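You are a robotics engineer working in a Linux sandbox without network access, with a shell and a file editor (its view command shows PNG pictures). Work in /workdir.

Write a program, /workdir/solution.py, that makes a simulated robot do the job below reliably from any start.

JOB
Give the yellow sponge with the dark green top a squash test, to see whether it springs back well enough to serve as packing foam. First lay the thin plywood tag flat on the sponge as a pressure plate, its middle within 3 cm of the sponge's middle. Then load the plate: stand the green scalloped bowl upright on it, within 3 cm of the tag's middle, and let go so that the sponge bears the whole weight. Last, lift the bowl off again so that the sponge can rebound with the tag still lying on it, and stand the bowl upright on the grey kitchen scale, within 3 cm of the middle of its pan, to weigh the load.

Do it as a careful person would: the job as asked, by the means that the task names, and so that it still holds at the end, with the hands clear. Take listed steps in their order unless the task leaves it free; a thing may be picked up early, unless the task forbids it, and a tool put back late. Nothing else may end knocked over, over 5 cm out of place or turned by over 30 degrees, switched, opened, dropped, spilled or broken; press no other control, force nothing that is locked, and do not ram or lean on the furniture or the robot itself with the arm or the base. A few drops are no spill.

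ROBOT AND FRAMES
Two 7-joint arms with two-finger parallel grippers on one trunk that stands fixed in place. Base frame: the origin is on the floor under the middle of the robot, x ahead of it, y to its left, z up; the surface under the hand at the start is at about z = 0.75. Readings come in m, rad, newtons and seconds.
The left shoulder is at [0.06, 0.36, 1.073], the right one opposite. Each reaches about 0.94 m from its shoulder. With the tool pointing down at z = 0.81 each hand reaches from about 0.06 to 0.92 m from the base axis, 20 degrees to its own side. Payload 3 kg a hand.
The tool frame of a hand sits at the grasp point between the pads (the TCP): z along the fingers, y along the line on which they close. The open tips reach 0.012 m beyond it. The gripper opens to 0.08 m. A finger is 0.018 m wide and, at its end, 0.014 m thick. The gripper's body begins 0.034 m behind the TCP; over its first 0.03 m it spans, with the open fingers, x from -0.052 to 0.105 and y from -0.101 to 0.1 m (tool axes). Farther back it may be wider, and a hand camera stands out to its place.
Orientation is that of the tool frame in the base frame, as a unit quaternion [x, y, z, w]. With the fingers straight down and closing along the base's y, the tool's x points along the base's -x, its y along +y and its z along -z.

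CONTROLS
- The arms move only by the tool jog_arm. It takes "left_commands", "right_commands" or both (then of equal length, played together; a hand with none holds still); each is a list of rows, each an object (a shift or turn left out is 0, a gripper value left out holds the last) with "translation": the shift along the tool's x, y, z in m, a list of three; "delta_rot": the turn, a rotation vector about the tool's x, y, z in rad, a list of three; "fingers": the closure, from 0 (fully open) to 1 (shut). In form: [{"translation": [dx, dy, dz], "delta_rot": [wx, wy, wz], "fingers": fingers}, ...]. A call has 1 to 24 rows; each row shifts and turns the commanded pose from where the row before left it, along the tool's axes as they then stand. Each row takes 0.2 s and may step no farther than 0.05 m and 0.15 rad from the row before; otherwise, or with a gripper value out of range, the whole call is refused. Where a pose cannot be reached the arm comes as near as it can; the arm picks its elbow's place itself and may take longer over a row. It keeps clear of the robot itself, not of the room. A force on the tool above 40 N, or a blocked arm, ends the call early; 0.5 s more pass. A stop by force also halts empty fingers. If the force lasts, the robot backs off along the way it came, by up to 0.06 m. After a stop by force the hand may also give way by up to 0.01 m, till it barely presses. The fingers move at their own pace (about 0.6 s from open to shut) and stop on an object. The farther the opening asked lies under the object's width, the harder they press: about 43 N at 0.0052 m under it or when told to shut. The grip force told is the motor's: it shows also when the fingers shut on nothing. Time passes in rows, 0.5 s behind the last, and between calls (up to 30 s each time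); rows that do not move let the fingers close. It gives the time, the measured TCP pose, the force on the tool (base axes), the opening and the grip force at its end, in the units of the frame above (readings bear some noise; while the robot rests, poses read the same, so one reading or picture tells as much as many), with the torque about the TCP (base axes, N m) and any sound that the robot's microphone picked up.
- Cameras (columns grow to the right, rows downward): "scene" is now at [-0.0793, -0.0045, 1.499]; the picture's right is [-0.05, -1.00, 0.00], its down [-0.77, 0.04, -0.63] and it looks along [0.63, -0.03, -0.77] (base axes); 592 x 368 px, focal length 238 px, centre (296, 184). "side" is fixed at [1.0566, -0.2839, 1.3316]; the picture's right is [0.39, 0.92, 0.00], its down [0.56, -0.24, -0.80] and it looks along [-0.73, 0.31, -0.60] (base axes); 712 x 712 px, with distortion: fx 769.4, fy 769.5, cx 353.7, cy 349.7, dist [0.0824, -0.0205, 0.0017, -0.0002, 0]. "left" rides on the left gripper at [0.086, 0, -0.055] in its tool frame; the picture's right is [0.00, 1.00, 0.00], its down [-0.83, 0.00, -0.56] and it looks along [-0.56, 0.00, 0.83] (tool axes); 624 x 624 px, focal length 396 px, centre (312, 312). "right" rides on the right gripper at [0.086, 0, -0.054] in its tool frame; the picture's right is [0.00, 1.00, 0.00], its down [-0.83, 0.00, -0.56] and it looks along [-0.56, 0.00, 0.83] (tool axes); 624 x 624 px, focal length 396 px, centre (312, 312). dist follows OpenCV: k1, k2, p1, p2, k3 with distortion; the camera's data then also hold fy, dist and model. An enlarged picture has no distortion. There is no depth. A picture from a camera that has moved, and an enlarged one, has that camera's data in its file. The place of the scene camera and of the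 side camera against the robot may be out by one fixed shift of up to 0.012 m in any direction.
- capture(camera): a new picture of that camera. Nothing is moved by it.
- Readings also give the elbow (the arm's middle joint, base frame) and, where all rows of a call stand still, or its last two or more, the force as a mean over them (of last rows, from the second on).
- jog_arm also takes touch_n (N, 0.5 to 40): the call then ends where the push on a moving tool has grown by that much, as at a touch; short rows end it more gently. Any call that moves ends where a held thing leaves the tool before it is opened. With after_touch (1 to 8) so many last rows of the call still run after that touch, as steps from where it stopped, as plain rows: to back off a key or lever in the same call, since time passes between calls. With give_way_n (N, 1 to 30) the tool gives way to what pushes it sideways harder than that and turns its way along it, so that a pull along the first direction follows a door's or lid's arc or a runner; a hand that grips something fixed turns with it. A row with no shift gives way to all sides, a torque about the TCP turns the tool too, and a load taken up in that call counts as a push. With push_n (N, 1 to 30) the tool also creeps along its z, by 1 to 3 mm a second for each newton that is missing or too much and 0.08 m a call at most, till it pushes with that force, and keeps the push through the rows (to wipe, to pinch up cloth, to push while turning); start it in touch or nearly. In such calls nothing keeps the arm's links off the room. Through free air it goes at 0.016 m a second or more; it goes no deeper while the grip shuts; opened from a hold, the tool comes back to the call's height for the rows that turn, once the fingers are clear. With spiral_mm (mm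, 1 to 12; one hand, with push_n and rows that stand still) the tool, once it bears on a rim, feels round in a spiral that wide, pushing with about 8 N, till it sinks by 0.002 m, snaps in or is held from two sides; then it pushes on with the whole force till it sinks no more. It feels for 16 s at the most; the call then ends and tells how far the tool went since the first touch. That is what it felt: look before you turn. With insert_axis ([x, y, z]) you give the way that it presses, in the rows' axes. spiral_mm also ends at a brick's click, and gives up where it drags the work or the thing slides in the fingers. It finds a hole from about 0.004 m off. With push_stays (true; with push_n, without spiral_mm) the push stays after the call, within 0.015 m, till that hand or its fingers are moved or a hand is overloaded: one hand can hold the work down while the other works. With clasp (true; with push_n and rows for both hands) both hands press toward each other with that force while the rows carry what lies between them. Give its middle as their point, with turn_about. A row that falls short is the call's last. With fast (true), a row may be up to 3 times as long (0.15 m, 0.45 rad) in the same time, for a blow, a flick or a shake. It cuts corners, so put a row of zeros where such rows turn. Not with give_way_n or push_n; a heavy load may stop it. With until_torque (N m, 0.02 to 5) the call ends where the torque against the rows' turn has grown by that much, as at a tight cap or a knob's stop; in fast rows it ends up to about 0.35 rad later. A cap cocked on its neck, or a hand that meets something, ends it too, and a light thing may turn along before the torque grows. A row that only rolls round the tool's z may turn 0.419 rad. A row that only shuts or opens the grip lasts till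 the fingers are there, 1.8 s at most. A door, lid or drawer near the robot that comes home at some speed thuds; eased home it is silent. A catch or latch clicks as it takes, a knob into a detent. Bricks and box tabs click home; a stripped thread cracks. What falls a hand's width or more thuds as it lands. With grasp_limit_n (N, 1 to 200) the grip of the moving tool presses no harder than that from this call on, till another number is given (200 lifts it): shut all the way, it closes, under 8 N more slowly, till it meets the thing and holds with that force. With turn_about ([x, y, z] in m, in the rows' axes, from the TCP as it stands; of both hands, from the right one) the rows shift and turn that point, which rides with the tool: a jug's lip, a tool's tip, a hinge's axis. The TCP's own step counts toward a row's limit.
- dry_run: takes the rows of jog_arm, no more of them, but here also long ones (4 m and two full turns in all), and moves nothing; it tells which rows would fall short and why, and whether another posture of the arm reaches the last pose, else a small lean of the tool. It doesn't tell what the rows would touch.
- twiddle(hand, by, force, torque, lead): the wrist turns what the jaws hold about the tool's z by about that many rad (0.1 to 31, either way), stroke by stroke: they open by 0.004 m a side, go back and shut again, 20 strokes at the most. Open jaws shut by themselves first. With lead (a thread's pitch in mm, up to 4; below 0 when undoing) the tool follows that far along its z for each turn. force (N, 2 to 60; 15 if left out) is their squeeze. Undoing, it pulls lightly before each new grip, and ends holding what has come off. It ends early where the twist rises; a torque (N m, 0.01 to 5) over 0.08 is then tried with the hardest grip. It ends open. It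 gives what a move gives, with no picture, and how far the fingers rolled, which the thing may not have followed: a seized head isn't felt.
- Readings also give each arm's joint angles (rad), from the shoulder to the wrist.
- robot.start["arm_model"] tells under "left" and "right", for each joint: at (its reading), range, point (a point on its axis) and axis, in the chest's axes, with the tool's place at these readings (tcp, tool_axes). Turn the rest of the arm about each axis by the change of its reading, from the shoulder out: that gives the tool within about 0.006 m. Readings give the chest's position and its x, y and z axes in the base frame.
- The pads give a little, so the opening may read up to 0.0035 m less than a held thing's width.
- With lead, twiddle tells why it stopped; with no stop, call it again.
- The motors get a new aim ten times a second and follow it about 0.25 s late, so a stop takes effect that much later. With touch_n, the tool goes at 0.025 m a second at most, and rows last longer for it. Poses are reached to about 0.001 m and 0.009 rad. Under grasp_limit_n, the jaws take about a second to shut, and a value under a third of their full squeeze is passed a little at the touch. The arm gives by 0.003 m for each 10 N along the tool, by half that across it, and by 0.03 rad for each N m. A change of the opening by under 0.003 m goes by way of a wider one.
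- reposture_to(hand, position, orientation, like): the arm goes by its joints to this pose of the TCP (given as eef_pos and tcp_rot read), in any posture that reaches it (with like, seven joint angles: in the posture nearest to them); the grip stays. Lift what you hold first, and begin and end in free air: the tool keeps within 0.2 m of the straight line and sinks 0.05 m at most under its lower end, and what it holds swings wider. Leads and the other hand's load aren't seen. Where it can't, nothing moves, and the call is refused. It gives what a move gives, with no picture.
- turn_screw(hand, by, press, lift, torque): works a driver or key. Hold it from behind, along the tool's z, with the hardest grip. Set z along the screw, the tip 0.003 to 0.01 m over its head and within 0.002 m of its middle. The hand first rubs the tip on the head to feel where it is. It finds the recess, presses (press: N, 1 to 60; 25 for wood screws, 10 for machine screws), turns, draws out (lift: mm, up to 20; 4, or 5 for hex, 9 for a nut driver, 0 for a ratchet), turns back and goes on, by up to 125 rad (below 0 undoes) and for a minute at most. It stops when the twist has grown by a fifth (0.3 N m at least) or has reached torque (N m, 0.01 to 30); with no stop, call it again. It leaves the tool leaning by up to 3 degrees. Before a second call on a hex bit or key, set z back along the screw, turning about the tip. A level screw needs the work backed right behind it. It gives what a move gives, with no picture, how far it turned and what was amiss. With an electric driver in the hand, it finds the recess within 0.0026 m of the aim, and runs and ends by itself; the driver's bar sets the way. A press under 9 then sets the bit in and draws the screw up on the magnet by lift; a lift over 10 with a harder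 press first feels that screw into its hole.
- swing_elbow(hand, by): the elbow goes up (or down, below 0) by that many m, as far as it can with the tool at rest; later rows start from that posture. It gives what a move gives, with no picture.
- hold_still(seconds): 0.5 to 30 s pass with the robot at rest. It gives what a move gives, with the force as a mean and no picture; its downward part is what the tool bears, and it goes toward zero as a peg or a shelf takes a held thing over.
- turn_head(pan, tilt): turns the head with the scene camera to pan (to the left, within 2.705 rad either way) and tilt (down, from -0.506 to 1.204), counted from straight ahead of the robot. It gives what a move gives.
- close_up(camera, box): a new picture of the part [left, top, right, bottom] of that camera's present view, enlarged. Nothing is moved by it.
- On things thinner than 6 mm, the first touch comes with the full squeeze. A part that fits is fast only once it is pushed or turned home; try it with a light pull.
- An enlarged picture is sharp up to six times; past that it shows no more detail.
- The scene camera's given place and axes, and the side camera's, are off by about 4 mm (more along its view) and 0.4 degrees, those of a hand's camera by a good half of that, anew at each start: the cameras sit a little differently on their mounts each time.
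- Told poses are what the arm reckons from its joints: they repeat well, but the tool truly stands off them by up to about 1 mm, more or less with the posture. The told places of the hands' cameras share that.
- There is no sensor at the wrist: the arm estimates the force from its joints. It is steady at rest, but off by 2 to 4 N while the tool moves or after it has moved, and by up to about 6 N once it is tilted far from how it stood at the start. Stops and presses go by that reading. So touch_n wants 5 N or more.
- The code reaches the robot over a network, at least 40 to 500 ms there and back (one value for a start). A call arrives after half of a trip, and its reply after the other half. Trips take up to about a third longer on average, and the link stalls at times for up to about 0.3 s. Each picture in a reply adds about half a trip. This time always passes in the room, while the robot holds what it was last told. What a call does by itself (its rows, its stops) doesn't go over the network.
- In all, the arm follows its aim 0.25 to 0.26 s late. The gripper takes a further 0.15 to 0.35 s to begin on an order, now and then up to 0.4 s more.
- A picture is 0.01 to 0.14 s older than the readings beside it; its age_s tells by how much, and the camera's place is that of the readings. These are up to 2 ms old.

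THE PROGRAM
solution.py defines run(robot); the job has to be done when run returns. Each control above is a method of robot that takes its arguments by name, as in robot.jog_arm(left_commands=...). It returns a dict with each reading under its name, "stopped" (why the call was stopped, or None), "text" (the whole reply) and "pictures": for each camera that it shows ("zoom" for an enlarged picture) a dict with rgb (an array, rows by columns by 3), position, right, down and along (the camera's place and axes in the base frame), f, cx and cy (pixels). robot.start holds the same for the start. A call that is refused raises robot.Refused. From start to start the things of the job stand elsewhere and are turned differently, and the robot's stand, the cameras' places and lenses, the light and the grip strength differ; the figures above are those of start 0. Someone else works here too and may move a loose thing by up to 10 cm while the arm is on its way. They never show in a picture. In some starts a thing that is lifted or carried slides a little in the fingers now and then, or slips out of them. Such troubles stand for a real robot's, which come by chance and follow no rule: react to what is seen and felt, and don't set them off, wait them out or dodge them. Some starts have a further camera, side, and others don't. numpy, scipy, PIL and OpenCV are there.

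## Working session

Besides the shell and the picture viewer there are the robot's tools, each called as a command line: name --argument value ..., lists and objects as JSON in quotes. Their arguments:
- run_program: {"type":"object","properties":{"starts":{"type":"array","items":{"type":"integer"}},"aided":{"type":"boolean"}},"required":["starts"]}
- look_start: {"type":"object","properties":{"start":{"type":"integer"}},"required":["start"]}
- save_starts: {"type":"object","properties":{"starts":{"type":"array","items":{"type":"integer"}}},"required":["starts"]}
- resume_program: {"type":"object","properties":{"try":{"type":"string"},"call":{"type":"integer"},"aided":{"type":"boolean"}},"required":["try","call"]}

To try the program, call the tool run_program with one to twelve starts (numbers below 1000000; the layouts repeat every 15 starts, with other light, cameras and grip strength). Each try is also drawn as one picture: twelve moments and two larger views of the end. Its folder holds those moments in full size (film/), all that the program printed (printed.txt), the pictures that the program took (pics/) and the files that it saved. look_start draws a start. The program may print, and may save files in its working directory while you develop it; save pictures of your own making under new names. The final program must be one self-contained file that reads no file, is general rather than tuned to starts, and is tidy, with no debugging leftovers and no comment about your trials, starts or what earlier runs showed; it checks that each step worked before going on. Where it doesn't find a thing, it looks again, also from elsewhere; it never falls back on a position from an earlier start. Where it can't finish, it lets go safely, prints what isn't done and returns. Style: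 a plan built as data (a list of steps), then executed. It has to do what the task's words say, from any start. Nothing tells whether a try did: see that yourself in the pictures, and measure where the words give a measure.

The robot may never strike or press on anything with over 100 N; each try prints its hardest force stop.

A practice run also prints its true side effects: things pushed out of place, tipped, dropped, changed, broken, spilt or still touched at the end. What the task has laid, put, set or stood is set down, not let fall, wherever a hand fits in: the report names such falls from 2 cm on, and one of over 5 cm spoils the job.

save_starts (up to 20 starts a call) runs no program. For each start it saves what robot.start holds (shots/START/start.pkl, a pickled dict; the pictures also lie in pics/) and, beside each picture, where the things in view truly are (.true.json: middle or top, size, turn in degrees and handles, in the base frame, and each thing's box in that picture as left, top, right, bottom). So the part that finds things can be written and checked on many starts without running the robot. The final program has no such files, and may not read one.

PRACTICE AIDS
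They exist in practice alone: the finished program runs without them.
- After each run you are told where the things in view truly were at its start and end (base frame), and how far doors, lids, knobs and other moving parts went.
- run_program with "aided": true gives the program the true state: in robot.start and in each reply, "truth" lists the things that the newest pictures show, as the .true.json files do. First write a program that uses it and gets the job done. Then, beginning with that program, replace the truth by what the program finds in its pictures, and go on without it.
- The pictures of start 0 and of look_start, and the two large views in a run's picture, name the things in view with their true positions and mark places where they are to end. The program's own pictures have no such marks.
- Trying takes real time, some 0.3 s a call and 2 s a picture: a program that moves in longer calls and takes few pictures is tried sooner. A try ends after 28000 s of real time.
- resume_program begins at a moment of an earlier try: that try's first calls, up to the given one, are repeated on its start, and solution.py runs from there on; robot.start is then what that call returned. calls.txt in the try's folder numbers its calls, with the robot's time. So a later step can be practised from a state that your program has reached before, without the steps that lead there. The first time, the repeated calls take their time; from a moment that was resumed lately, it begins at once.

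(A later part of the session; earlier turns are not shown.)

run_program --starts '[2,7,9,12,13,14]' --aided true

```text
start 2: the program ran to its end; ended at 88 s after 68 calls; force stops 0; side effects: none; picture: runs/011_start2/film.png
truly, at the start (base frame, m): plywood gift tag middle [0.525, 0.049, 0.751], turned 90.0 degrees; sponge middle [0.376, 0.085, 0.766]; green scalloped bowl middle [0.623, 0.219, 0.775], turned 18.0 degrees; kitchen scale pan top [0.618, -0.1, 0.768], turned -90.0 degrees; measuring jug middle [0.65, -0.34, 0.822], turned -70.0 degrees; kitchen scale tare button middle [0.514, -0.155, 0.769], slid to -0.0 (shut 0.0, open 0.002); glue remover spray trigger middle [0.344, -0.28, 0.93], turned to -0.0 degrees (shut 0.0, open 20.0); kitchen scale middle [0.6, -0.1, 0.759], turned -90.0 degrees; glue remover spray middle [0.37, -0.265, 0.862], turned 30.0 degrees; beaded wire bangle middle [0.43, 0.29, 0.753], turned 90.0 degrees; jewellery box lid middle [0.405, 0.46, 0.806], turned to -0.0 degrees (shut 0.0, open 100.0); pink bead strand middle [0.573, 0.382, 0.759]; green bead strand middle [0.746, -0.132, 0.758]; green bead strand middle [0.757, -0.149, 0.756]; walnut jewellery box middle [0.405, 0.46, 0.775], turned 90.0 degrees; peach bead strand middle [0.756, -0.052, 0.759]
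truly, at the end (base frame, m): plywood gift tag middle [0.377, 0.088, 0.784], turned 90.0 degrees; sponge middle [0.376, 0.085, 0.766]; green scalloped bowl middle [0.618, -0.097, 0.793], turned 13.0 degrees; kitchen scale pan top [0.618, -0.1, 0.768], turned -90.0 degrees; toggles drawer middle [0.389, -0.399, 0.884], slid to 0.0 (shut 0.0, open 0.11); steel hoops drawer middle [0.389, -0.506, 0.884], slid to 0.0 (shut 0.0, open 0.11); glue remover spray trigger middle [0.344, -0.28, 0.93], turned to -0.0 degrees (shut 0.0, open 20.0); star charms drawer middle [0.389, -0.614, 0.884], slid to 0.0 (shut 0.0, open 0.11); findings chest middle [0.385, -0.56, 0.837], turned 90.0 degrees; jewellery box lid middle [0.405, 0.46, 0.806], turned to -0.0 degrees (shut 0.0, open 100.0); glue remover spray middle [0.37, -0.265, 0.862], turned 30.0 degrees; repairs drawer middle [0.389, -0.399, 0.772], slid to 0.0 (shut 0.0, open 0.11); walnut jewellery box middle [0.405, 0.46, 0.775], turned 90.0 degrees; measuring jug middle [0.65, -0.34, 0.822], turned -70.0 degrees; pink bead strand middle [0.573, 0.382, 0.759]; blue bead strand middle [0.581, 0.527, 0.76]
truly, parts that move: kitchen scale tare button slides from 0 (shut) to 2 (open) mm: -0 at the start, -0 to -0 on the way, -0 at the end; glue remover spray trigger turns from 0 (shut) to 20 (open) degrees: -0 at the start, -0 to -0 on the way, -0 at the end; jewellery box lid turns from 0 (shut) to 100 (open) degrees: -0 at the start, -0 to -0 on the way, -0 at the end; repairs drawer slides from 0 (shut) to 110 (open) mm: 0 at the start, 0 to 0 on the way, 0 at the end; toggles drawer slides from 0 (shut) to 110 (open) mm: 0 at the start, 0 to 0 on the way, 0 at the end; steel hoops drawer slides from 0 (shut) to 110 (open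) mm: 0 at the start, 0 to 0 on the way, 0 at the end; star charms drawer slides from 0 (shut) to 110 (open) mm: 0 at the start, 0 to 0 on the way, 0 at the end

start 7: the program ran to its end; ended at 81 s after 65 calls; force stops 0; side effects: none; picture: runs/011_start7/film.png
truly, at the start (base frame, m): plywood gift tag middle [0.37, -0.05, 0.751], turned 90.0 degrees; sponge middle [0.57, 0.091, 0.766]; green scalloped bowl middle [0.665, 0.268, 0.775], turned -108.0 degrees; kitchen scale pan top [0.618, -0.1, 0.768], turned -90.0 degrees; kitchen scale middle [0.6, -0.1, 0.759], turned -90.0 degrees; kitchen scale tare button middle [0.514, -0.155, 0.769], slid to -0.0 (shut 0.0, open 0.002); measuring jug middle [0.65, -0.34, 0.822], turned -70.0 degrees; glue remover spray trigger middle [0.344, -0.28, 0.93], turned to -0.0 degrees (shut 0.0, open 20.0); green bead strand middle [0.746, -0.132, 0.758]; glue remover spray middle [0.37, -0.265, 0.862], turned 30.0 degrees; green bead strand middle [0.757, -0.149, 0.756]; peach bead strand middle [0.756, -0.052, 0.759]; peach bead strand middle [0.758, -0.041, 0.757]; pink bead strand middle [0.573, 0.382, 0.759]; peach bead strand middle [0.763, -0.035, 0.757]; peach bead strand middle [0.772, -0.03, 0.757]
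truly, at the end (base frame, m): plywood gift tag middle [0.57, 0.093, 0.784], turned 137.0 degrees; sponge middle [0.57, 0.091, 0.766]; green scalloped bowl middle [0.617, -0.097, 0.793], turned -110.0 degrees; kitchen scale pan top [0.618, -0.1, 0.768], turned -90.0 degrees; toggles drawer middle [0.389, -0.399, 0.884], slid to 0.0 (shut 0.0, open 0.11); steel hoops drawer middle [0.389, -0.506, 0.884], slid to 0.0 (shut 0.0, open 0.11); glue remover spray trigger middle [0.344, -0.28, 0.93], turned to -0.0 degrees (shut 0.0, open 20.0); star charms drawer middle [0.389, -0.614, 0.884], slid to 0.0 (shut 0.0, open 0.11); wood beads drawer middle [0.389, -0.399, 0.828], slid to 0.0 (shut 0.0, open 0.11); brass wire drawer middle [0.389, -0.506, 0.828], slid to 0.0 (shut 0.0, open 0.11); findings chest middle [0.385, -0.56, 0.837], turned 90.0 degrees; jewellery box lid middle [0.405, 0.46, 0.806], turned to -0.0 degrees (shut 0.0, open 100.0); glue remover spray middle [0.37, -0.265, 0.862], turned 30.0 degrees; repairs drawer middle [0.389, -0.399, 0.772], slid to 0.0 (shut 0.0, open 0.11); walnut jewellery box middle [0.405, 0.46, 0.775], turned 90.0 degrees; tags drawer middle [0.389, -0.506, 0.772], slid to 0.0 (shut 0.0, open 0.11)
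truly, parts that move: kitchen scale tare button slides from 0 (shut) to 2 (open) mm: -0 at the start, -0 to -0 on the way, -0 at the end; glue remover spray trigger turns from 0 (shut) to 20 (open) degrees: -0 at the start, -0 to -0 on the way, -0 at the end; jewellery box lid turns from 0 (shut) to 100 (open) degrees: -0 at the start, -0 to -0 on the way, -0 at the end; toggles drawer slides from 0 (shut) to 110 (open) mm: 0 at the start, 0 to 0 on the way, 0 at the end; steel hoops drawer slides from 0 (shut) to 110 (open) mm: 0 at the start, 0 to 0 on the way, 0 at the end; wood beads drawer slides from 0 (shut) to 110 (open) mm: 0 at the start, 0 to 0 on the way, 0 at the end; brass wire drawer slides from 0 (shut) to 110 (open) mm: 0 at the start, 0 to 0 on the way, 0 at the end; repairs drawer slides from 0 (shut) to 110 (open) mm: 0 at the start, 0 to 0 on the way, 0 at the end

start 9: the program ran to its end; ended at 102 s after 72 calls; force stops 0; side effects: none; picture: runs/011_start9/film.png
truly, at the start (base frame, m): plywood gift tag middle [0.347, 0.015, 0.751], turned 90.0 degrees; sponge middle [0.393, -0.148, 0.766]; green scalloped bowl middle [0.553, 0.218, 0.775], turned 5.0 degrees; kitchen scale pan top [0.618, -0.15, 0.768], turned -90.0 degrees; glue remover spray trigger middle [0.344, -0.33, 0.93], turned to -0.0 degrees (shut 0.0, open 20.0); glue remover spray middle [0.37, -0.315, 0.862], turned 30.0 degrees; kitchen scale tare button middle [0.514, -0.205, 0.769], slid to -0.0 (shut 0.0, open 0.002); measuring jug middle [0.65, -0.39, 0.822], turned -70.0 degrees; kitchen scale middle [0.6, -0.15, 0.759], turned -90.0 degrees; pink bead strand middle [0.573, 0.332, 0.759]; ash gem box middle [0.661, 0.41, 0.769],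 turned 91.0 degrees; green bead strand middle [0.757, -0.199, 0.756]; findings chest middle [0.385, -0.61, 0.837], turned 90.0 degrees; rose pearl strand middle [0.814, 0.247, 0.759]; beaded wire bangle middle [0.6, -0.55, 0.753], turned 90.0 degrees; beaded wire bangle middle [0.43, 0.24, 0.753], turned 90.0 degrees
truly, at the end (base frame, m): plywood gift tag middle [0.394, -0.146, 0.784], turned 132.0 degrees; sponge middle [0.393, -0.148, 0.766]; green scalloped bowl middle [0.619, -0.151, 0.793], turned 1.0 degrees; kitchen scale pan top [0.618, -0.15, 0.768], turned -90.0 degrees; glue remover spray trigger middle [0.344, -0.33, 0.93], turned to -0.0 degrees (shut 0.0, open 20.0); toggles drawer middle [0.389, -0.449, 0.884], slid to 0.0 (shut 0.0, open 0.11); steel hoops drawer middle [0.389, -0.556, 0.884], slid to 0.0 (shut 0.0, open 0.11); jewellery box lid middle [0.405, 0.41, 0.806], turned to -0.0 degrees (shut 0.0, open 100.0); glue remover spray middle [0.37, -0.315, 0.862], turned 30.0 degrees; star charms drawer middle [0.389, -0.664, 0.884], slid to 0.0 (shut 0.0, open 0.11); findings chest middle [0.385, -0.61, 0.837], turned 90.0 degrees; walnut jewellery box middle [0.405, 0.41, 0.775], turned 90.0 degrees; measuring jug middle [0.65, -0.39, 0.822], turned -70.0 degrees; blue bead strand middle [0.581, 0.477, 0.76]; pink bead strand middle [0.573, 0.332, 0.759]; shallow gift box lid middle [0.38, 0.63, 0.782], turned 96.0 degrees
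truly, parts that move: glue remover spray trigger turns from 0 (shut) to 20 (open) degrees: -0 at the start, -0 to -0 on the way, -0 at the end; kitchen scale tare button slides from 0 (shut) to 2 (open) mm: -0 at the start, -0 to -0 on the way, -0 at the end; jewellery box lid turns from 0 (shut) to 100 (open) degrees: -0 at the start, -0 to -0 on the way, -0 at the end; toggles drawer slides from 0 (shut) to 110 (open) mm: 0 at the start, 0 to 0 on the way, 0 at the end; wood beads drawer slides from 0 (shut) to 110 (open) mm: 0 at the start, 0 to 0 on the way, 0 at the end; repairs drawer slides from 0 (shut) to 110 (open) mm: 0 at the start, 0 to 0 on the way, 0 at the end; tags drawer slides from 0 (shut) to 110 (open) mm: 0 at the start, 0 to 0 on the way, 0 at the end; steel hoops drawer slides from 0 (shut) to 110 (open) mm: 0 at the start, 0 to 0 on the way, 0 at the end
t=42 setback: the bowl has moved

start 12: the program ran to its end; ended at 274 s after 162 calls; force stops 0; side effects: none; picture: runs/011_start12/film.png
truly, at the start (base frame, m): plywood gift tag middle [0.577, 0.077, 0.751], turned 90.0 degrees; sponge middle [0.406, -0.134, 0.766]; green scalloped bowl middle [0.595, 0.199, 0.775], turned -105.0 degrees; kitchen scale pan top [0.618, -0.15, 0.768], turned -90.0 degrees; beaded wire bangle middle [0.43, 0.24, 0.753], turned 90.0 degrees; pink bead strand middle [0.573, 0.332, 0.759]; jewellery box lid middle [0.405, 0.41, 0.806], turned to -0.0 degrees (shut 0.0, open 100.0); walnut jewellery box middle [0.405, 0.41, 0.775], turned 90.0 degrees; measuring jug middle [0.65, -0.39, 0.822], turned -70.0 degrees; kitchen scale middle [0.6, -0.15, 0.759], turned -90.0 degrees; ash gem box middle [0.661, 0.41, 0.769],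 turned 91.0 degrees; green bead strand middle [0.746, -0.182, 0.758]; blue bead strand middle [0.581, 0.477, 0.76]; green bead strand middle [0.757, -0.199, 0.756]; kitchen scale tare button middle [0.514, -0.205, 0.769], slid to -0.0 (shut 0.0, open 0.002); peach bead strand middle [0.756, -0.102, 0.759]
truly, at the end (base frame, m): plywood gift tag middle [0.393, -0.163, 0.784], turned 60.0 degrees; sponge middle [0.392, -0.166, 0.766]; green scalloped bowl middle [0.617, -0.148, 0.793], turned -70.0 degrees; kitchen scale pan top [0.618, -0.15, 0.768], turned -90.0 degrees; glue remover spray trigger middle [0.344, -0.33, 0.93], turned to -0.0 degrees (shut 0.0, open 20.0); toggles drawer middle [0.389, -0.449, 0.884], slid to 0.0 (shut 0.0, open 0.11); steel hoops drawer middle [0.389, -0.556, 0.884], slid to 0.0 (shut 0.0, open 0.11); jewellery box lid middle [0.405, 0.41, 0.806], turned to -0.0 degrees (shut 0.0, open 100.0); glue remover spray middle [0.37, -0.315, 0.862], turned 30.0 degrees; star charms drawer middle [0.389, -0.664, 0.884], slid to 0.0 (shut 0.0, open 0.11); findings chest middle [0.385, -0.61, 0.837], turned 90.0 degrees; repairs drawer middle [0.389, -0.449, 0.772], slid to 0.0 (shut 0.0, open 0.11); measuring jug middle [0.65, -0.39, 0.822], turned -70.0 degrees; walnut jewellery box middle [0.405, 0.41, 0.775], turned 90.0 degrees; tags drawer middle [0.389, -0.556, 0.772], slid to 0.0 (shut 0.0, open 0.11); blue bead strand middle [0.581, 0.477, 0.76]
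truly, parts that move: jewellery box lid turns from 0 (shut) to 100 (open) degrees: -0 at the start, -0 to -0 on the way, -0 at the end; kitchen scale tare button slides from 0 (shut) to 2 (open) mm: -0 at the start, -0 to -0 on the way, -0 at the end; glue remover spray trigger turns from 0 (shut) to 20 (open) degrees: -0 at the start, -0 to -0 on the way, -0 at the end; repairs drawer slides from 0 (shut) to 110 (open) mm: 0 at the start, 0 to 0 on the way, 0 at the end; tags drawer slides from 0 (shut) to 110 (open) mm: 0 at the start, 0 to 0 on the way, 0 at the end; wood beads drawer slides from 0 (shut) to 110 (open) mm: 0 at the start, 0 to 0 on the way, 0 at the end; toggles drawer slides from 0 (shut) to 110 (open) mm: 0 at the start, 0 to 0 on the way, 0 at the end; steel hoops drawer slides from 0 (shut) to 110 (open) mm: 0 at the start, 0 to 0 on the way, 0 at the end
t=13 slide
t=21 setback: the tag has moved
t=30 slide
t=70 setback: the tag slipped out of the fingers
t=74 slide
t=149 setback: the bowl met no base
t=189 setback: the bowl met no base

start 13: the program ran to its end; ended at 105 s after 66 calls; force stops 0; side effects: none; picture: runs/011_start13/film.png
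truly, at the start (base frame, m): plywood gift tag middle [0.486, 0.07, 0.751], turned 90.0 degrees; sponge middle [0.388, 0.009, 0.766]; green scalloped bowl middle [0.656, 0.207, 0.775], turned -139.0 degrees; kitchen scale pan top [0.668, -0.1, 0.768], turned -90.0 degrees; kitchen scale middle [0.65, -0.1, 0.759], turned -90.0 degrees; kitchen scale tare button middle [0.564, -0.155, 0.769], slid to -0.0 (shut 0.0, open 0.002); measuring jug middle [0.7, -0.34, 0.822], turned -70.0 degrees; green bead strand middle [0.796, -0.133, 0.758]; green bead strand middle [0.807, -0.149, 0.756]; peach bead strand middle [0.806, -0.052, 0.759]; beaded wire bangle middle [0.48, 0.29, 0.753], turned 90.0 degrees; peach bead strand middle [0.808, -0.042, 0.757]; peach bead strand middle [0.813, -0.035, 0.757]; glue remover spray middle [0.42, -0.265, 0.862], turned 30.0 degrees; peach bead strand middle [0.822, -0.031, 0.757]; jewellery box lid middle [0.455, 0.46, 0.806], turned to -0.0 degrees (shut 0.0, open 100.0)
truly, at the end (base frame, m): plywood gift tag middle [0.387, 0.007, 0.784], turned 123.0 degrees; sponge middle [0.388, 0.009, 0.766]; green scalloped bowl middle [0.667, -0.097, 0.793], turned -128.0 degrees; kitchen scale pan top [0.668, -0.1, 0.768], turned -90.0 degrees; toggles drawer middle [0.439, -0.399, 0.884], slid to 0.0 (shut 0.0, open 0.11); steel hoops drawer middle [0.439, -0.506, 0.884], slid to 0.0 (shut 0.0, open 0.11); glue remover spray trigger middle [0.393, -0.28, 0.93], turned to -0.0 degrees (shut 0.0, open 20.0); wood beads drawer middle [0.439, -0.399, 0.828], slid to 0.0 (shut 0.0, open 0.11); brass wire drawer middle [0.439, -0.506, 0.828], slid to 0.0 (shut 0.0, open 0.11); findings chest middle [0.435, -0.56, 0.837], turned 90.0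 degrees; jewellery box lid middle [0.455, 0.46, 0.806], turned to -0.0 degrees (shut 0.0, open 100.0); glue remover spray middle [0.42, -0.265, 0.862], turned 30.0 degrees; repairs drawer middle [0.439, -0.399, 0.772], slid to 0.0 (shut 0.0, open 0.11); tags drawer middle [0.439, -0.506, 0.772], slid to 0.0 (shut 0.0, open 0.11); walnut jewellery box middle [0.455, 0.46, 0.775], turned 90.0 degrees; measuring jug middle [0.7, -0.34, 0.822], turned -70.0 degrees
truly, parts that move: kitchen scale tare button slides from 0 (shut) to 2 (open) mm: -0 at the start, -0 to -0 on the way, -0 at the end; jewellery box lid turns from 0 (shut) to 100 (open) degrees: -0 at the start, -0 to -0 on the way, -0 at the end; glue remover spray trigger turns from 0 (shut) to 20 (open) degrees: -0 at the start, -0 to -0 on the way, -0 at the end; toggles drawer slides from 0 (shut) to 110 (open) mm: 0 at the start, 0 to 0 on the way, 0 at the end; steel hoops drawer slides from 0 (shut) to 110 (open) mm: 0 at the start, 0 to 0 on the way, 0 at the end; wood beads drawer slides from 0 (shut) to 110 (open) mm: 0 at the start, 0 to 0 on the way, 0 at the end; brass wire drawer slides from 0 (shut) to 110 (open) mm: 0 at the start, 0 to 0 on the way, 0 at the end; repairs drawer slides from 0 (shut) to 110 (open) mm: 0 at the start, 0 to 0 on the way, 0 at the end

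start 14: the program ran to its end; ended at 118 s after 77 calls; force stops 0; side effects: none; picture: runs/011_start14/film.png
truly, at the start (base frame, m): plywood gift tag middle [0.33, 0.236, 0.751], turned 90.0 degrees; sponge middle [0.358, -0.113, 0.766]; green scalloped bowl middle [0.585, 0.178, 0.775], turned 62.0 degrees; kitchen scale pan top [0.618, -0.15, 0.768], turned -90.0 degrees; pink bead strand middle [0.573, 0.332, 0.759]; ash gem box middle [0.661, 0.41, 0.769], turned 91.0 degrees; beaded wire bangle middle [0.43, 0.24, 0.753], turned 90.0 degrees; kitchen scale middle [0.6, -0.15, 0.759], turned -90.0 degrees; jewellery box lid middle [0.405, 0.41, 0.806], turned to -0.0 degrees (shut 0.0, open 100.0); kitchen scale tare button middle [0.514, -0.205, 0.769], slid to -0.0 (shut 0.0, open 0.002); green bead strand middle [0.746, -0.182, 0.758]; blue bead strand middle [0.581, 0.477, 0.76]; rose pearl strand middle [0.814, 0.247, 0.759]; peach bead strand middle [0.756, -0.102, 0.759]; rose pearl strand middle [0.818, 0.242, 0.759]; peach bead strand middle [0.758, -0.091, 0.757]
truly, at the end (base frame, m): plywood gift tag middle [0.358, -0.111, 0.784], turned 130.0 degrees; sponge middle [0.358, -0.113, 0.766]; green scalloped bowl middle [0.619, -0.151, 0.793], turned 60.0 degrees; kitchen scale pan top [0.618, -0.15, 0.768], turned -90.0 degrees; glue remover spray trigger middle [0.344, -0.33, 0.93], turned to -0.0 degrees (shut 0.0, open 20.0); toggles drawer middle [0.389, -0.449, 0.884], slid to 0.0 (shut 0.0, open 0.11); steel hoops drawer middle [0.389, -0.556, 0.884], slid to 0.0 (shut 0.0, open 0.11); wood beads drawer middle [0.389, -0.449, 0.828], slid to 0.0 (shut 0.0, open 0.11); brass wire drawer middle [0.389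, -0.556, 0.828], slid to 0.0 (shut 0.0, open 0.11); jewellery box lid middle [0.405, 0.41, 0.806], turned to -0.0 degrees (shut 0.0, open 100.0); glue remover spray middle [0.37, -0.315, 0.862], turned 30.0 degrees; star charms drawer middle [0.389, -0.664, 0.884], slid to 0.0 (shut 0.0, open 0.11); findings chest middle [0.385, -0.61, 0.837], turned 90.0 degrees; repairs drawer middle [0.389, -0.449, 0.772], slid to 0.0 (shut 0.0, open 0.11); measuring jug middle [0.65, -0.39, 0.822], turned -70.0 degrees; walnut jewellery box middle [0.405, 0.41, 0.775], turned 90.0 degrees
truly, parts that move: jewellery box lid turns from 0 (shut) to 100 (open) degrees: -0 at the start, -0 to -0 on the way, -0 at the end; kitchen scale tare button slides from 0 (shut) to 2 (open) mm: -0 at the start, -0 to -0 on the way, -0 at the end; tweezer arm turns from 0 (shut) to 8 (open) degrees: -0 at the start, -0 to -0 on the way, -0 at the end; glue remover spray trigger turns from 0 (shut) to 20 (open) degrees: -0 at the start, -0 to -0 on the way, -0 at the end; toggles drawer slides from 0 (shut) to 110 (open) mm: 0 at the start, 0 to 0 on the way, 0 at the end; steel hoops drawer slides from 0 (shut) to 110 (open) mm: 0 at the start, 0 to 0 on the way, 0 at the end; wood beads drawer slides from 0 (shut) to 110 (open) mm: 0 at the start, 0 to 0 on the way, 0 at the end; brass wire drawer slides from 0 (shut) to 110 (open) mm: 0 at the start, 0 to 0 on the way, 0 at the end
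t=12 slide
```

```bash
cd /workdir && cat > lg.sh <<'E'
#!/bin/bash
# lg.sh run from to
awk -v a=$2 -v b=$3 '{ if ($2 ~ /^t=/) n=$1; if (n>=a && n<=b) print }' runs/$1/log.txt | grep -v -e dry_run -e "see scale" | sed -E 's/transfer\///; s/cpu=[0-9.]+ //; s/jog_arm //; s/STOP:.*(changed|limit|left the tool).*/STOP \1/; s/ +/ /g; s/0\.([0-9])/.\1/g' | cut -c1-${4:-190}
E
chmod +x lg.sh; ./lg.sh 011_start12 34 135; grep -c BIG runs/011*/log.txt; grep -h BIG runs/011*/log.txt | grep -v scale
```

```text
 34 t= 63.5 take/reach_down_to_tag/move l[.4743, .0998, .7627] yaw=-95 gap=.0718 Fz=.2 | tag [.476, .097, .751] 85.0 0 |bowl [.595, .199, .775] -105.0 0 |onge [.406, -.134, .766] 
 35 t= 65.6 take/set_gap l[.4742, .0998, .7626] yaw=-95 gap=.0470 Fz=-1.5 | tag [.474, .097, .752] 85.0 0 |bowl [.595, .199, .775] -105.0 0 |onge [.406, -.134, .766] 
 36 t= 67.2 bring_over/carry_to/carry/move l[.474, .1003, .8163] yaw=-95 gap=.0470 Fz=-.3 | tag [.474, .098, .805] 85.0 0 |bowl [.595, .199, .775] -105.0 0 |onge [.406, -.134, .766] 
 37 t= 69.8 bring_over/carry_to/carry/move l[.4235, -.0847, .8424] yaw=-115 gap=.0292 Fz=-2.4 | tag [.425, -.07, .773] 71.0 31 |bowl [.595, .199, .775] -105.0 0 |onge [.406, -.134, .766] STO
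## setback: the tag slipped out of the fingers
 38 t= 71.6 recover/draw_back/move l[.4247, -.0839, .9156] yaw=-114 gap=.0000 Fz=-2.6 | tag [.425, -.07, .773] 71.0 31 |bowl [.595, .199, .775] -105.0 0 |onge [.406, -.134, .766] 
 choose (-.012, 0, .0126) .072 take -115 put -120 room .007 putroom .084
 40 t= 73.5 approach/travel/move l[.4286, -.0732, .8925] yaw=-115 gap=.0724 Fz=-1.8 | tag [.425, -.07, .773] 71.0 31 |bowl [.595, .199, .775] -105.0 0 |onge [.406, -.134, .766] 
 41 t= 73.5 capture approach/look l[.4286, -.0732, .8925] yaw=-115 gap=.0724 Fz=-1.8 | tag [.425, -.07, .773] 71.0 31 |bowl [.595, .199, .775] -105.0 0 |onge [.406, -.134, .766] 
 see sponge True [.4046, -.1304, .75] yaw 60 tilt 0 err 3.9
 see tag True [.423, -.0693, .769] yaw -109 tilt 31 err 2.1
 choose (-.012, 0, .0126) .072 take -109 put -120 room .020 putroom .084
## slide
 43 t= 76.3 approach/slide_tag/travel/move l[.4231, -.0678, .914] yaw=-109 gap=.0425 Fz=-.7 | tag [.425, -.07, .773] 71.0 31 |bowl [.595, .199, .775] -105.0 0 |onge [.406, -.134, .766] 
 44 t= 77.7 approach/slide_tag/move l[.4241, -.0688, .8231] yaw=-109 gap=.0000 Fz=-.4 | tag [.425, -.07, .773] 71.0 31 |bowl [.595, .199, .775] -105.0 0 |onge [.406, -.134, .766] 
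 45 t= 77.7 capture approach/slide_tag/look l[.4241, -.0688, .8231] yaw=-109 gap=.0000 Fz=-.4 | tag [.425, -.07, .773] 71.0 31 |bowl [.595, .199, .775] -105.0 0 |onge [.406, -.134, .766] 
 see tag True [.4229, -.0697, .7688] yaw -109 tilt 31 err 2.2
 46 t= 79.5 approach/slide_tag/move l[.4235, -.0672, .8039] yaw=-110 gap=.0000 Fz=-.6 | tag [.425, -.07, .773] 71.0 31 |bowl [.595, .199, .775] -105.0 0 |onge [.406, -.134, .766] 
 47 t= 84.6 approach/slide_tag/feel l[.4232, -.0673, .7653] yaw=-109 gap=.0000 Fz=-.2 | tag [.425, -.066, .751] 66.0 0 |bowl [.595, .199, .775] -105.0 0 |onge [.392, -.166, .766] STOP change
 48 t= 89.4 approach/slide_tag l[.4234, .011, .7651] yaw=-109 gap=.0000 Fz=6.5 | tag [.425, .011, .751] 67.0 0 |bowl [.595, .199, .775] -105.0 0 |onge [.392, -.166, .766] 
 49 t= 91.8 approach/slide_tag/draw_back/move l[.4239, .0129, .9117] yaw=-109 gap=.0000 Fz=-1.3 | tag [.425, .011, .751] 67.0 0 |bowl [.595, .199, .775] -105.0 0 |onge [.392, -.166, .766] 
 choose (0, 0, .0126) .072 take -109 put -120 room .059 putroom .075
 51 t= 93.8 approach/travel/move l[.423, .0107, .8924] yaw=-109 gap=.0722 Fz=-.6 | tag [.425, .011, .751] 67.0 0 |bowl [.595, .199, .775] -105.0 0 |onge [.392, -.166, .766] 
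 52 t= 93.8 capture approach/look l[.423, .0107, .8924] yaw=-109 gap=.0722 Fz=-.6 | tag [.425, .011, .751] 67.0 0 |bowl [.595, .199, .775] -105.0 0 |onge [.392, -.166, .766] 
 see tag True [.4238, .0144, .75] yaw -113 tilt 0 err 3.6
 choose (0, 0, .0126) .072 take -113 put -120 room .060 putroom .075
 54 t= 96.3 take/move l[.4242, .0147, .8124] yaw=-113 gap=.0722 Fz=.5 | tag [.425, .011, .751] 67.0 0 |bowl [.595, .199, .775] -105.0 0 |onge [.392, -.166, .766] 
 55 t= 96.3 capture take/look l[.4242, .0147, .8124] yaw=-113 gap=.0722 Fz=.5 | tag [.425, .011, .751] 67.0 0 |bowl [.595, .199, .775] -105.0 0 |onge [.392, -.166, .766] 
 see tag True [.4242, .0144, .75] yaw -113 tilt 0 err 3.5
 56 t= 98.3 take/reach_down_to_tag/move l[.4242, .0143, .7808] yaw=-113 gap=.0722 Fz=-.8 | tag [.425, .011, .751] 67.0 0 |bowl [.595, .199, .775] -105.0 0 |onge [.392, -.166, .766] 
 57 t= 10.0 take/reach_down_to_tag/feel l[.4242, .0142, .7667] yaw=-113 gap=.0722 Fz=-.5 | tag [.425, .011, .751] 67.0 0 |bowl [.595, .199, .775] -105.0 0 |onge [.392, -.166, .766] 
 58 t= 102.8 take/reach_down_to_tag/feel l[.4242, .0141, .7624] yaw=-113 gap=.0722 Fz=.2 | tag [.425, .011, .751] 67.0 0 |bowl [.595, .199, .775] -105.0 0 |onge [.392, -.166, .766] STOP chan
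 59 t= 103.8 take/reach_down_to_tag/move l[.4242, .0141, .7624] yaw=-113 gap=.0722 Fz=-.1 | tag [.425, .011, .751] 67.0 0 |bowl [.595, .199, .775] -105.0 0 |onge [.392, -.166, .766] 
 60 t= 106.0 take/set_gap l[.4242, .0141, .7624] yaw=-113 gap=.0472 Fz=-.7 | tag [.423, .012, .752] 66.0 0 |bowl [.595, .199, .775] -105.0 0 |onge [.392, -.166, .766] 
 61 t= 107.5 bring_over/carry_to/carry/move l[.4238, .015, .8166] yaw=-113 gap=.0472 Fz=-2.9 | tag [.423, .013, .806] 66.0 0 |bowl [.595, .199, .775] -105.0 0 |onge [.392, -.166, .766] 
 62 t= 109.8 bring_over/carry_to/carry/move l[.4042, -.1305, .8496] yaw=-120 gap=.0472 Fz=-1.1 | tag [.403, -.132, .839] 59.0 0 |bowl [.595, .199, .775] -105.0 0 |onge [.392, -.166, .766] 
 63 t= 109.8 capture bring_over/look l[.4042, -.1305, .8496] yaw=-120 gap=.0472 Fz=-1.1 | tag [.403, -.133, .839] 59.0 0 |bowl [.595, .199, .775] -105.0 0 |onge [.392, -.166, .766] 
 see sponge False
 64 t= 111.5 bring_over/carry_to/carry/move l[.4047, -.1307, .8496] yaw=-120 gap=.0472 Fz=-.9 | tag [.403, -.133, .839] 59.0 0 |bowl [.595, .199, .775] -105.0 0 |onge [.392, -.166, .766] 
 65 t= 112.7 bring_over/carry_to/carry/move l[.4043, -.1308, .8947] yaw=-120 gap=.0472 Fz=-1.9 | tag [.403, -.132, .884] 59.0 0 |bowl [.595, .199, .775] -105.0 0 |onge [.392, -.166, .766] 
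 66 t= 112.7 capture bring_over/look l[.4043, -.1308, .8947] yaw=-120 gap=.0472 Fz=-1.9 | tag [.403, -.132, .884] 59.0 0 |bowl [.595, .199, .775] -105.0 0 |onge [.392, -.166, .766] 
 see sponge True [.3915, -.1618, .75] yaw 53 tilt 0 err 4.2
 67 t= 114.5 bring_over/carry_to/carry/move l[.4044, -.1307, .8949] yaw=-120 gap=.0472 Fz=-1.1 | tag [.403, -.132, .884] 59.0 0 |bowl [.595, .199, .775] -105.0 0 |onge [.392, -.166, .766] 
 68 t= 115.7 bring_over/carry_to/carry/move l[.3919, -.1614, .8945] yaw=-120 gap=.0472 Fz=-1.0 | tag [.391, -.163, .884] 59.0 0 |bowl [.595, .199, .775] -105.0 0 |onge [.392, -.166, .766] 
 69 t= 115.7 capture bring_over/look l[.3919, -.1614, .8945] yaw=-120 gap=.0472 Fz=-1.0 | tag [.391, -.163, .884] 59.0 0 |bowl [.595, .199, .775] -105.0 0 |onge [.392, -.166, .766] 
 see sponge True [.3912, -.162, .75] yaw 53 tilt 0 err 4.1
 70 t= 118.0 put/carry/move l[.3904, -.1625, .8073] yaw=-120 gap=.0472 Fz=-1.4 | tag [.389, -.164, .797] 59.0 0 |bowl [.595, .199, .775] -105.0 0 |onge [.392, -.166, .766] 
 71 t= 12.1 put/feel l[.3912, -.162, .7956] yaw=-120 gap=.0472 Fz=.0 | tag [.39, -.164, .785] 59.0 0 |bowl [.595, .199, .775] -105.0 0 |onge [.392, -.166, .766] 
 72 t= 121.4 put/let_go/set_gap l[.3912, -.1619, .7954] yaw=-120 gap=.0601 Fz=-.6 | tag [.39, -.164, .784] 59.0 0 |bowl [.595, .199, .775] -105.0 0 |onge [.392, -.166, .766] 
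 73 t= 123.5 put/let_go/draw_back/move l[.3919, -.1615, .9142] yaw=-120 gap=.0601 Fz=-4.4 | tag [.39, -.164, .784] 59.0 0 |bowl [.595, .199, .775] -105.0 0 |onge [.392, -.166, .766] 
 74 t= 123.5 capture look l[.3919, -.1615, .9142] yaw=-120 gap=.0601 Fz=-4.4 | tag [.39, -.164, .784] 59.0 0 |bowl [.595, .199, .775] -105.0 0 |onge [.392, -.166, .766] 
 see sponge True [.391, -.1627, .75] yaw 53 tilt 0 err 3.4
 see tag True [.3891, -.161, .782] yaw -121 tilt 0 err 3.1
## done: lay the tag on the sponge
 choose (0, -.043, .043) .036 take -60 put -60 room .029 putroom .033
 76 t= 127.5 approach/travel/move l[.5292, .1646, .9215] yaw=-60 gap=.0358 Fz=-1.0 | tag [.39, -.164, .784] 59.0 0 |bowl [.595, .199, .775] -105.0 0 |onge [.392, -.166, .766] 
 77 t= 127.5 capture approach/look l[.5292, .1646, .9215] yaw=-60 gap=.0358 Fz=-1.0 | tag [.39, -.164, .784] 59.0 0 |bowl [.595, .199, .775] -105.0 0 |onge [.392, -.166, .766] 
 see bowl True [.5904, .1996, .75] yaw -8 tilt 0 err 4.6
 choose (0, -.043, .043) .036 take -45 put -60 room .029 putroom .033
 79 t= 13.3 take/move l[.5518, .1612, .8423] yaw=-45 gap=.0358 Fz=.2 | tag [.39, -.164, .784] 59.0 0 |bowl [.595, .199, .775] -105.0 0 |onge [.392, -.166, .766] 
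 80 t= 13.3 capture take/look l[.5518, .1612, .8423] yaw=-45 gap=.0358 Fz=.2 | tag [.39, -.164, .784] 59.0 0 |bowl [.595, .199, .775] -105.0 0 |onge [.392, -.166, .766] 
 see bowl True [.5885, .1992, .75] yaw -8 tilt 0 err 6.5
 81 t= 132.1 take/reach_down_to_rim/move l[.5541, .1654, .8201] yaw=-45 gap=.0358 Fz=.9 | tag [.39, -.164, .784] 59.0 0 |bowl [.595, .199, .775] -105.0 0 |onge [.392, -.166, .766] 
 82 t= 134.4 take/reach_down_to_rim/feel l[.5574, .1681, .7932] yaw=-45 gap=.0358 Fz=1.7 | tag [.39, -.164, .784] 59.0 0 |bowl [.595, .199, .775] -105.0 0 |onge [.392, -.166, .766] 
 83 t= 136.1 take/set_gap l[.5578, .168, .7941] yaw=-45 gap=.0050 Fz=3.7 | tag [.39, -.164, .784] 59.0 0 |bowl [.588, .2, .775] -98.0 2 |onge [.392, -.166, .766] 
 84 t= 137.6 bring_over/carry_to/carry/move l[.5578, .1683, .8487] yaw=-45 gap=.0038 Fz=-2.6 | tag [.39, -.164, .784] 59.0 0 |bowl [.588, .2, .828] -92.0 3 |onge [.392, -.166, .766] 
 85 t= 141.9 bring_over/carry_to/carry/move l[.3508, -.1818, .8676] yaw=-60 gap=.0031 Fz=-2.9 | tag [.39, -.164, .784] 59.0 0 |bowl [.388, -.16, .847] -106.0 3 |onge [.392, -.166, .766] 
 86 t= 141.9 capture bring_over/look l[.3508, -.1818, .8676] yaw=-60 gap=.0031 Fz=-2.9 | tag [.39, -.164, .784] 59.0 0 |bowl [.388, -.16, .847] -106.0 3 |onge [.392, -.166, .766] 
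 see sponge True [.3874, -.165, .75] yaw 53 tilt 0 err 4.7
 see tag True [.3866, -.1627, .782] yaw -121 tilt 0 err 3.6
 87 t= 143.6 put/carry/move l[.3504, -.1842, .853] yaw=-60 gap=.0031 Fz=-.3 | tag [.39, -.164, .784] 59.0 0 |bowl [.388, -.162, .833] -106.0 3 |onge [.392, -.166, .766] 
 88 t= 145.9 put/feel_for_base/feel l[.3485, -.1841, .8352] yaw=-60 gap=.0031 Fz=-.2 | tag [.39, -.164, .784] 59.0 0 |bowl [.386, -.162, .815] -106.0 3 |onge [.392, -.166, .766] 
 89 t= 148.9 put/feel_for_base/feel l[.3492, -.1841, .8201] yaw=-60 gap=.0031 Fz=1.3 | tag [.391, -.164, .774] 59.0 3 |bowl [.387, -.162, .8] -105.0 3 |onge [.392, -.166, .762] 
## setback: the bowl met no base
 90 t= 15.2 recover/put_back/carry_to/carry/move l[.3499, -.1835, .8477] yaw=-60 gap=.0031 Fz=-1.5 | tag [.392, -.163, .784] 6.0 0 |bowl [.388, -.161, .828] -106.0 3 |onge [.392, -.166, .766
 91 t= 154.6 recover/put_back/carry_to/carry/move l[.5589, .1696, .8505] yaw=-45 gap=.0031 Fz=-2.1 | tag [.392, -.163, .784] 6.0 0 |bowl [.59, .201, .831] -9.0 3 |onge [.392, -.166, .766] 
 92 t= 156.0 recover/put_back/carry_to/carry/move l[.5592, .1699, .823] yaw=-45 gap=.0031 Fz=-.9 | tag [.392, -.163, .784] 6.0 0 |bowl [.59, .201, .803] -91.0 3 |onge [.392, -.166, .766] 
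 93 t= 157.1 recover/put_back/put/carry/move l[.5608, .1685, .818] yaw=-45 gap=.0031 Fz=-1.9 | tag [.392, -.163, .784] 6.0 0 |bowl [.591, .2, .798] -91.0 3 |onge [.392, -.166, .766] 
 94 t= 159.5 recover/put_back/put/feel_for_base/feel l[.56, .1696, .801] yaw=-45 gap=.0031 Fz=.1 | tag [.392, -.163, .784] 6.0 0 |bowl [.59, .201, .78] -9.0 3 |onge [.392, -.166, .766] 
 95 t= 161.4 recover/put_back/put/feel_for_base/feel l[.5601, .1692, .7959] yaw=-45 gap=.0031 Fz=-1.3 | tag [.392, -.163, .784] 6.0 0 |bowl [.591, .2, .776] -9.0 3 |onge [.392, -.166, .766] 
 96 t= 162.9 recover/put_back/put/let_go/set_gap l[.5601, .1692, .7959] yaw=-45 gap=.0320 Fz=-1.1 | tag [.392, -.163, .784] 6.0 0 |bowl [.592, .2, .775] -9.0 0 |onge [.392, -.166, .766] 
 97 t= 165.3 recover/put_back/put/let_go/draw_back/move l[.5365, .1467, .9472] yaw=-45 gap=.0320 Fz=-1.5 | tag [.392, -.163, .784] 6.0 0 |bowl [.592, .2, .775] -9.0 0 |onge [.392, -.166, .76
 choose (0, -.043, .043) .036 take -45 put -60 room .029 putroom .035
 99 t= 167.4 approach/travel/move l[.5414, .1498, .9199] yaw=-45 gap=.0362 Fz=-.1 | tag [.392, -.163, .784] 6.0 0 |bowl [.592, .2, .775] -9.0 0 |onge [.392, -.166, .766] 
100 t= 167.4 capture approach/look l[.5414, .1498, .9199] yaw=-45 gap=.0362 Fz=-.1 | tag [.392, -.163, .784] 6.0 0 |bowl [.592, .2, .775] -9.0 0 |onge [.392, -.166, .766] 
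 see bowl True [.5871, .1992, .75] yaw -53 tilt 0 err 5.0
 choose (0, -.043, .043) .036 take -60 put -60 room .031 putroom .035
102 t= 17.2 take/move l[.5409, .1728, .8423] yaw=-60 gap=.0362 Fz=-.1 | tag [.392, -.163, .784] 6.0 0 |bowl [.592, .2, .775] -9.0 0 |onge [.392, -.166, .766] 
103 t= 17.2 capture take/look l[.5409, .1728, .8423] yaw=-60 gap=.0362 Fz=-.1 | tag [.392, -.163, .784] 6.0 0 |bowl [.592, .2, .775] -9.0 0 |onge [.392, -.166, .766] 
 see bowl True [.5849, .2015, .75] yaw -54 tilt 0 err 7.3
104 t= 172.1 take/reach_down_to_rim/move l[.5423, .1765, .8195] yaw=-60 gap=.0362 Fz=-.2 | tag [.392, -.163, .784] 6.0 0 |bowl [.592, .2, .775] -9.0 0 |onge [.392, -.166, .766] 
105 t= 174.4 take/reach_down_to_rim/feel l[.5485, .1802, .7927] yaw=-60 gap=.0362 Fz=-1.2 | tag [.392, -.163, .784] 6.0 0 |bowl [.592, .2, .775] -9.0 0 |onge [.392, -.166, .766] 
106 t= 175.9 take/set_gap l[.5491, .1806, .7941] yaw=-60 gap=.0050 Fz=.9 | tag [.392, -.163, .784] 6.0 0 |bowl [.587, .202, .776] -83.0 3 |onge [.392, -.166, .766] 
107 t= 177.4 bring_over/carry_to/carry/move l[.548, .1811, .8489] yaw=-60 gap=.0050 Fz=-4.3 | tag [.392, -.163, .784] 6.0 0 |bowl [.586, .203, .83] -83.0 3 |onge [.392, -.166, .766] 
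108 t= 181.7 bring_over/carry_to/carry/move l[.3487, -.1856, .8671] yaw=-60 gap=.0050 Fz=-2.0 | tag [.392, -.163, .784] 6.0 0 |bowl [.387, -.164, .848] -83.0 3 |onge [.392, -.166, .766] 
109 t= 181.7 capture bring_over/look l[.3487, -.1856, .8671] yaw=-60 gap=.0050 Fz=-2.0 | tag [.392, -.163, .784] 6.0 0 |bowl [.387, -.164, .849] -83.0 3 |onge [.392, -.166, .766] 
 see sponge True [.3875, -.1653, .75] yaw 53 tilt 0 err 4.5
 see tag True [.3888, -.1627, .782] yaw -120 tilt 0 err 3.2
110 t= 183.6 put/carry/move l[.3525, -.1841, .8531] yaw=-60 gap=.0050 Fz=-.6 | tag [.392, -.163, .784] 6.0 0 |bowl [.39, -.162, .834] -82.0 3 |onge [.392, -.166, .766] 
111 t= 185.9 put/feel_for_base/feel l[.3511, -.1845, .8349] yaw=-60 gap=.0050 Fz=-1.1 | tag [.392, -.163, .784] 6.0 0 |bowl [.389, -.163, .816] -83.0 3 |onge [.392, -.166, .766] 
112 t= 188.9 put/feel_for_base/feel l[.3509, -.1845, .8209] yaw=-60 gap=.0050 Fz=2.8 | tag [.392, -.163, .776] 6.0 3 |bowl [.388, -.163, .802] -83.0 3 |onge [.392, -.166, .763] 
## setback: the bowl met no base
113 t= 19.2 recover/put_back/carry_to/carry/move l[.351, -.1843, .8479] yaw=-60 gap=.0050 Fz=-4.7 | tag [.392, -.163, .784] 6.0 0 |bowl [.388, -.163, .829] -83.0 3 |onge [.392, -.166, .766] 
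114 t= 194.5 recover/put_back/carry_to/carry/move l[.5473, .1779, .8502] yaw=-60 gap=.0049 Fz=-3.0 | tag [.392, -.163, .784] 6.0 0 |bowl [.585, .2, .832] -82.0 4 |onge [.392, -.166, .766] 
115 t= 195.8 recover/put_back/carry_to/carry/move l[.5502, .1786, .8227] yaw=-60 gap=.0049 Fz=-1.7 | tag [.392, -.163, .784] 6.0 0 |bowl [.588, .2, .804] -82.0 4 |onge [.392, -.166, .766] 
116 t= 196.8 recover/put_back/put/carry/move l[.5493, .1769, .8178] yaw=-60 gap=.0049 Fz=-1.5 | tag [.392, -.163, .784] 6.0 0 |bowl [.587, .198, .799] -82.0 4 |onge [.392, -.166, .766] 
117 t= 198.9 recover/put_back/put/feel_for_base/feel l[.5495, .1783, .8005] yaw=-60 gap=.0049 Fz=-.9 | tag [.392, -.163, .784] 6.0 0 |bowl [.588, .2, .782] -82.0 3 |onge [.392, -.166, .766] 
118 t= 201.3 recover/put_back/put/feel_for_base/feel l[.5499, .1773, .7943] yaw=-60 gap=.0049 Fz=.0 | tag [.392, -.163, .784] 6.0 0 |bowl [.588, .199, .776] -83.0 3 |onge [.392, -.166, .766]
119 t= 202.8 recover/put_back/put/let_go/set_gap l[.55, .1774, .7945] yaw=-60 gap=.0319 Fz=-1.9 | tag [.392, -.163, .784] 6.0 0 |bowl [.589, .197, .775] -82.0 0 |onge [.392, -.166, .766] 
120 t= 205.3 recover/put_back/put/let_go/draw_back/move l[.5217, .161, .946] yaw=-60 gap=.0319 Fz=-2.5 | tag [.392, -.163, .784] 6.0 0 |bowl [.589, .197, .775] -82.0 0 |onge [.392, -.166, .7
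 choose (0, -.043, .043) .036 take -60 put -60 room .031 putroom .035
122 t= 207.3 approach/travel/move l[.5265, .1645, .9207] yaw=-60 gap=.0358 Fz=-.4 | tag [.392, -.163, .784] 6.0 0 |bowl [.589, .197, .775] -82.0 0 |onge [.392, -.166, .766] 
123 t= 207.3 capture approach/look l[.5265, .1645, .9207] yaw=-60 gap=.0358 Fz=-.4 | tag [.392, -.163, .784] 6.0 0 |bowl [.589, .197, .775] -82.0 0 |onge [.392, -.166, .766] 
 see bowl True [.5846, .1979, .75] yaw -66 tilt 0 err 4.5
 choose (0, -.043, .043) .036 take -60 put -60 room .031 putroom .035
125 t= 209.8 take/move l[.5382, .171, .8418] yaw=-60 gap=.0358 Fz=-.9 | tag [.392, -.163, .784] 6.0 0 |bowl [.589, .197, .775] -82.0 0 |onge [.392, -.166, .766] 
126 t= 209.8 capture take/look l[.5382, .171, .8418] yaw=-60 gap=.0358 Fz=-.9 | tag [.392, -.163, .784] 6.0 0 |bowl [.589, .197, .775] -82.0 0 |onge [.392, -.166, .766] 
 see bowl True [.5828, .1984, .75] yaw -68 tilt 0 err 6.4
127 t= 211.7 take/reach_down_to_rim/move l[.5407, .1745, .8208] yaw=-60 gap=.0358 Fz=-.5 | tag [.392, -.163, .784] 6.0 0 |bowl [.589, .197, .775] -82.0 0 |onge [.392, -.166, .766] 
128 t= 214.3 take/reach_down_to_rim/feel l[.5448, .1767, .7931] yaw=-60 gap=.0358 Fz=.1 | tag [.392, -.163, .784] 6.0 0 |bowl [.589, .197, .775] -82.0 0 |onge [.392, -.166, .766] 
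129 t= 215.8 take/set_gap l[.545, .1768, .7936] yaw=-60 gap=.0032 Fz=1.8 | tag [.392, -.163, .784] 6.0 0 |bowl [.583, .199, .775] -76.0 2 |onge [.392, -.166, .766] 
130 t= 217.3 bring_over/carry_to/carry/move l[.5447, .1773, .8488] yaw=-60 gap=.0032 Fz=-2.8 | tag [.392, -.163, .784] 6.0 0 |bowl [.582, .199, .83] -76.0 2 |onge [.392, -.166, .766] 
131 t= 221.6 bring_over/carry_to/carry/move l[.3538, -.1863, .8666] yaw=-60 gap=.0032 Fz=-2.6 | tag [.392, -.163, .784] 6.0 0 |bowl [.391, -.164, .848] -75.0 2 |onge [.392, -.166, .766] 
132 t= 221.6 capture bring_over/look l[.3538, -.1863, .8666] yaw=-60 gap=.0032 Fz=-2.6 | tag [.392, -.163, .784] 6.0 0 |bowl [.391, -.164, .848] -75.0 2 |onge [.392, -.166, .766] 
 see sponge True [.3877, -.1653, .75] yaw 53 tilt 0 err 4.3
 see tag True [.3893, -.1626, .782] yaw -120 tilt 0 err 2.7
133 t= 223.3 put/carry/move l[.3516, -.1833, .8527] yaw=-60 gap=.0032 Fz=.7 | tag [.392, -.163, .784] 6.0 0 |bowl [.389, -.161, .834] -75.0 1 |onge [.392, -.166, .766] 
134 t= 225.4 put/feel_for_base/feel l[.3522, -.1844, .835] yaw=-60 gap=.0032 Fz=-.9 | tag [.392, -.163, .784] 6.0 0 |bowl [.389, -.162, .817] -75.0 2 |onge [.392, -.166, .766] 
135 t= 227.9 put/feel_for_base/feel l[.3528, -.1855, .8274] yaw=-60 gap=.0032 Fz=2.1 | tag [.393, -.164, .783] 6.0 2 |bowl [.39, -.163, .809] -75.0 2 |onge [.392, -.166, .766] STOP changed
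runs/011_start12/log.txt:3
runs/011_start13/log.txt:1
runs/011_start14/log.txt:0
runs/011_start2/log.txt:5
runs/011_start7/log.txt:0
runs/011_start9/log.txt:0
```

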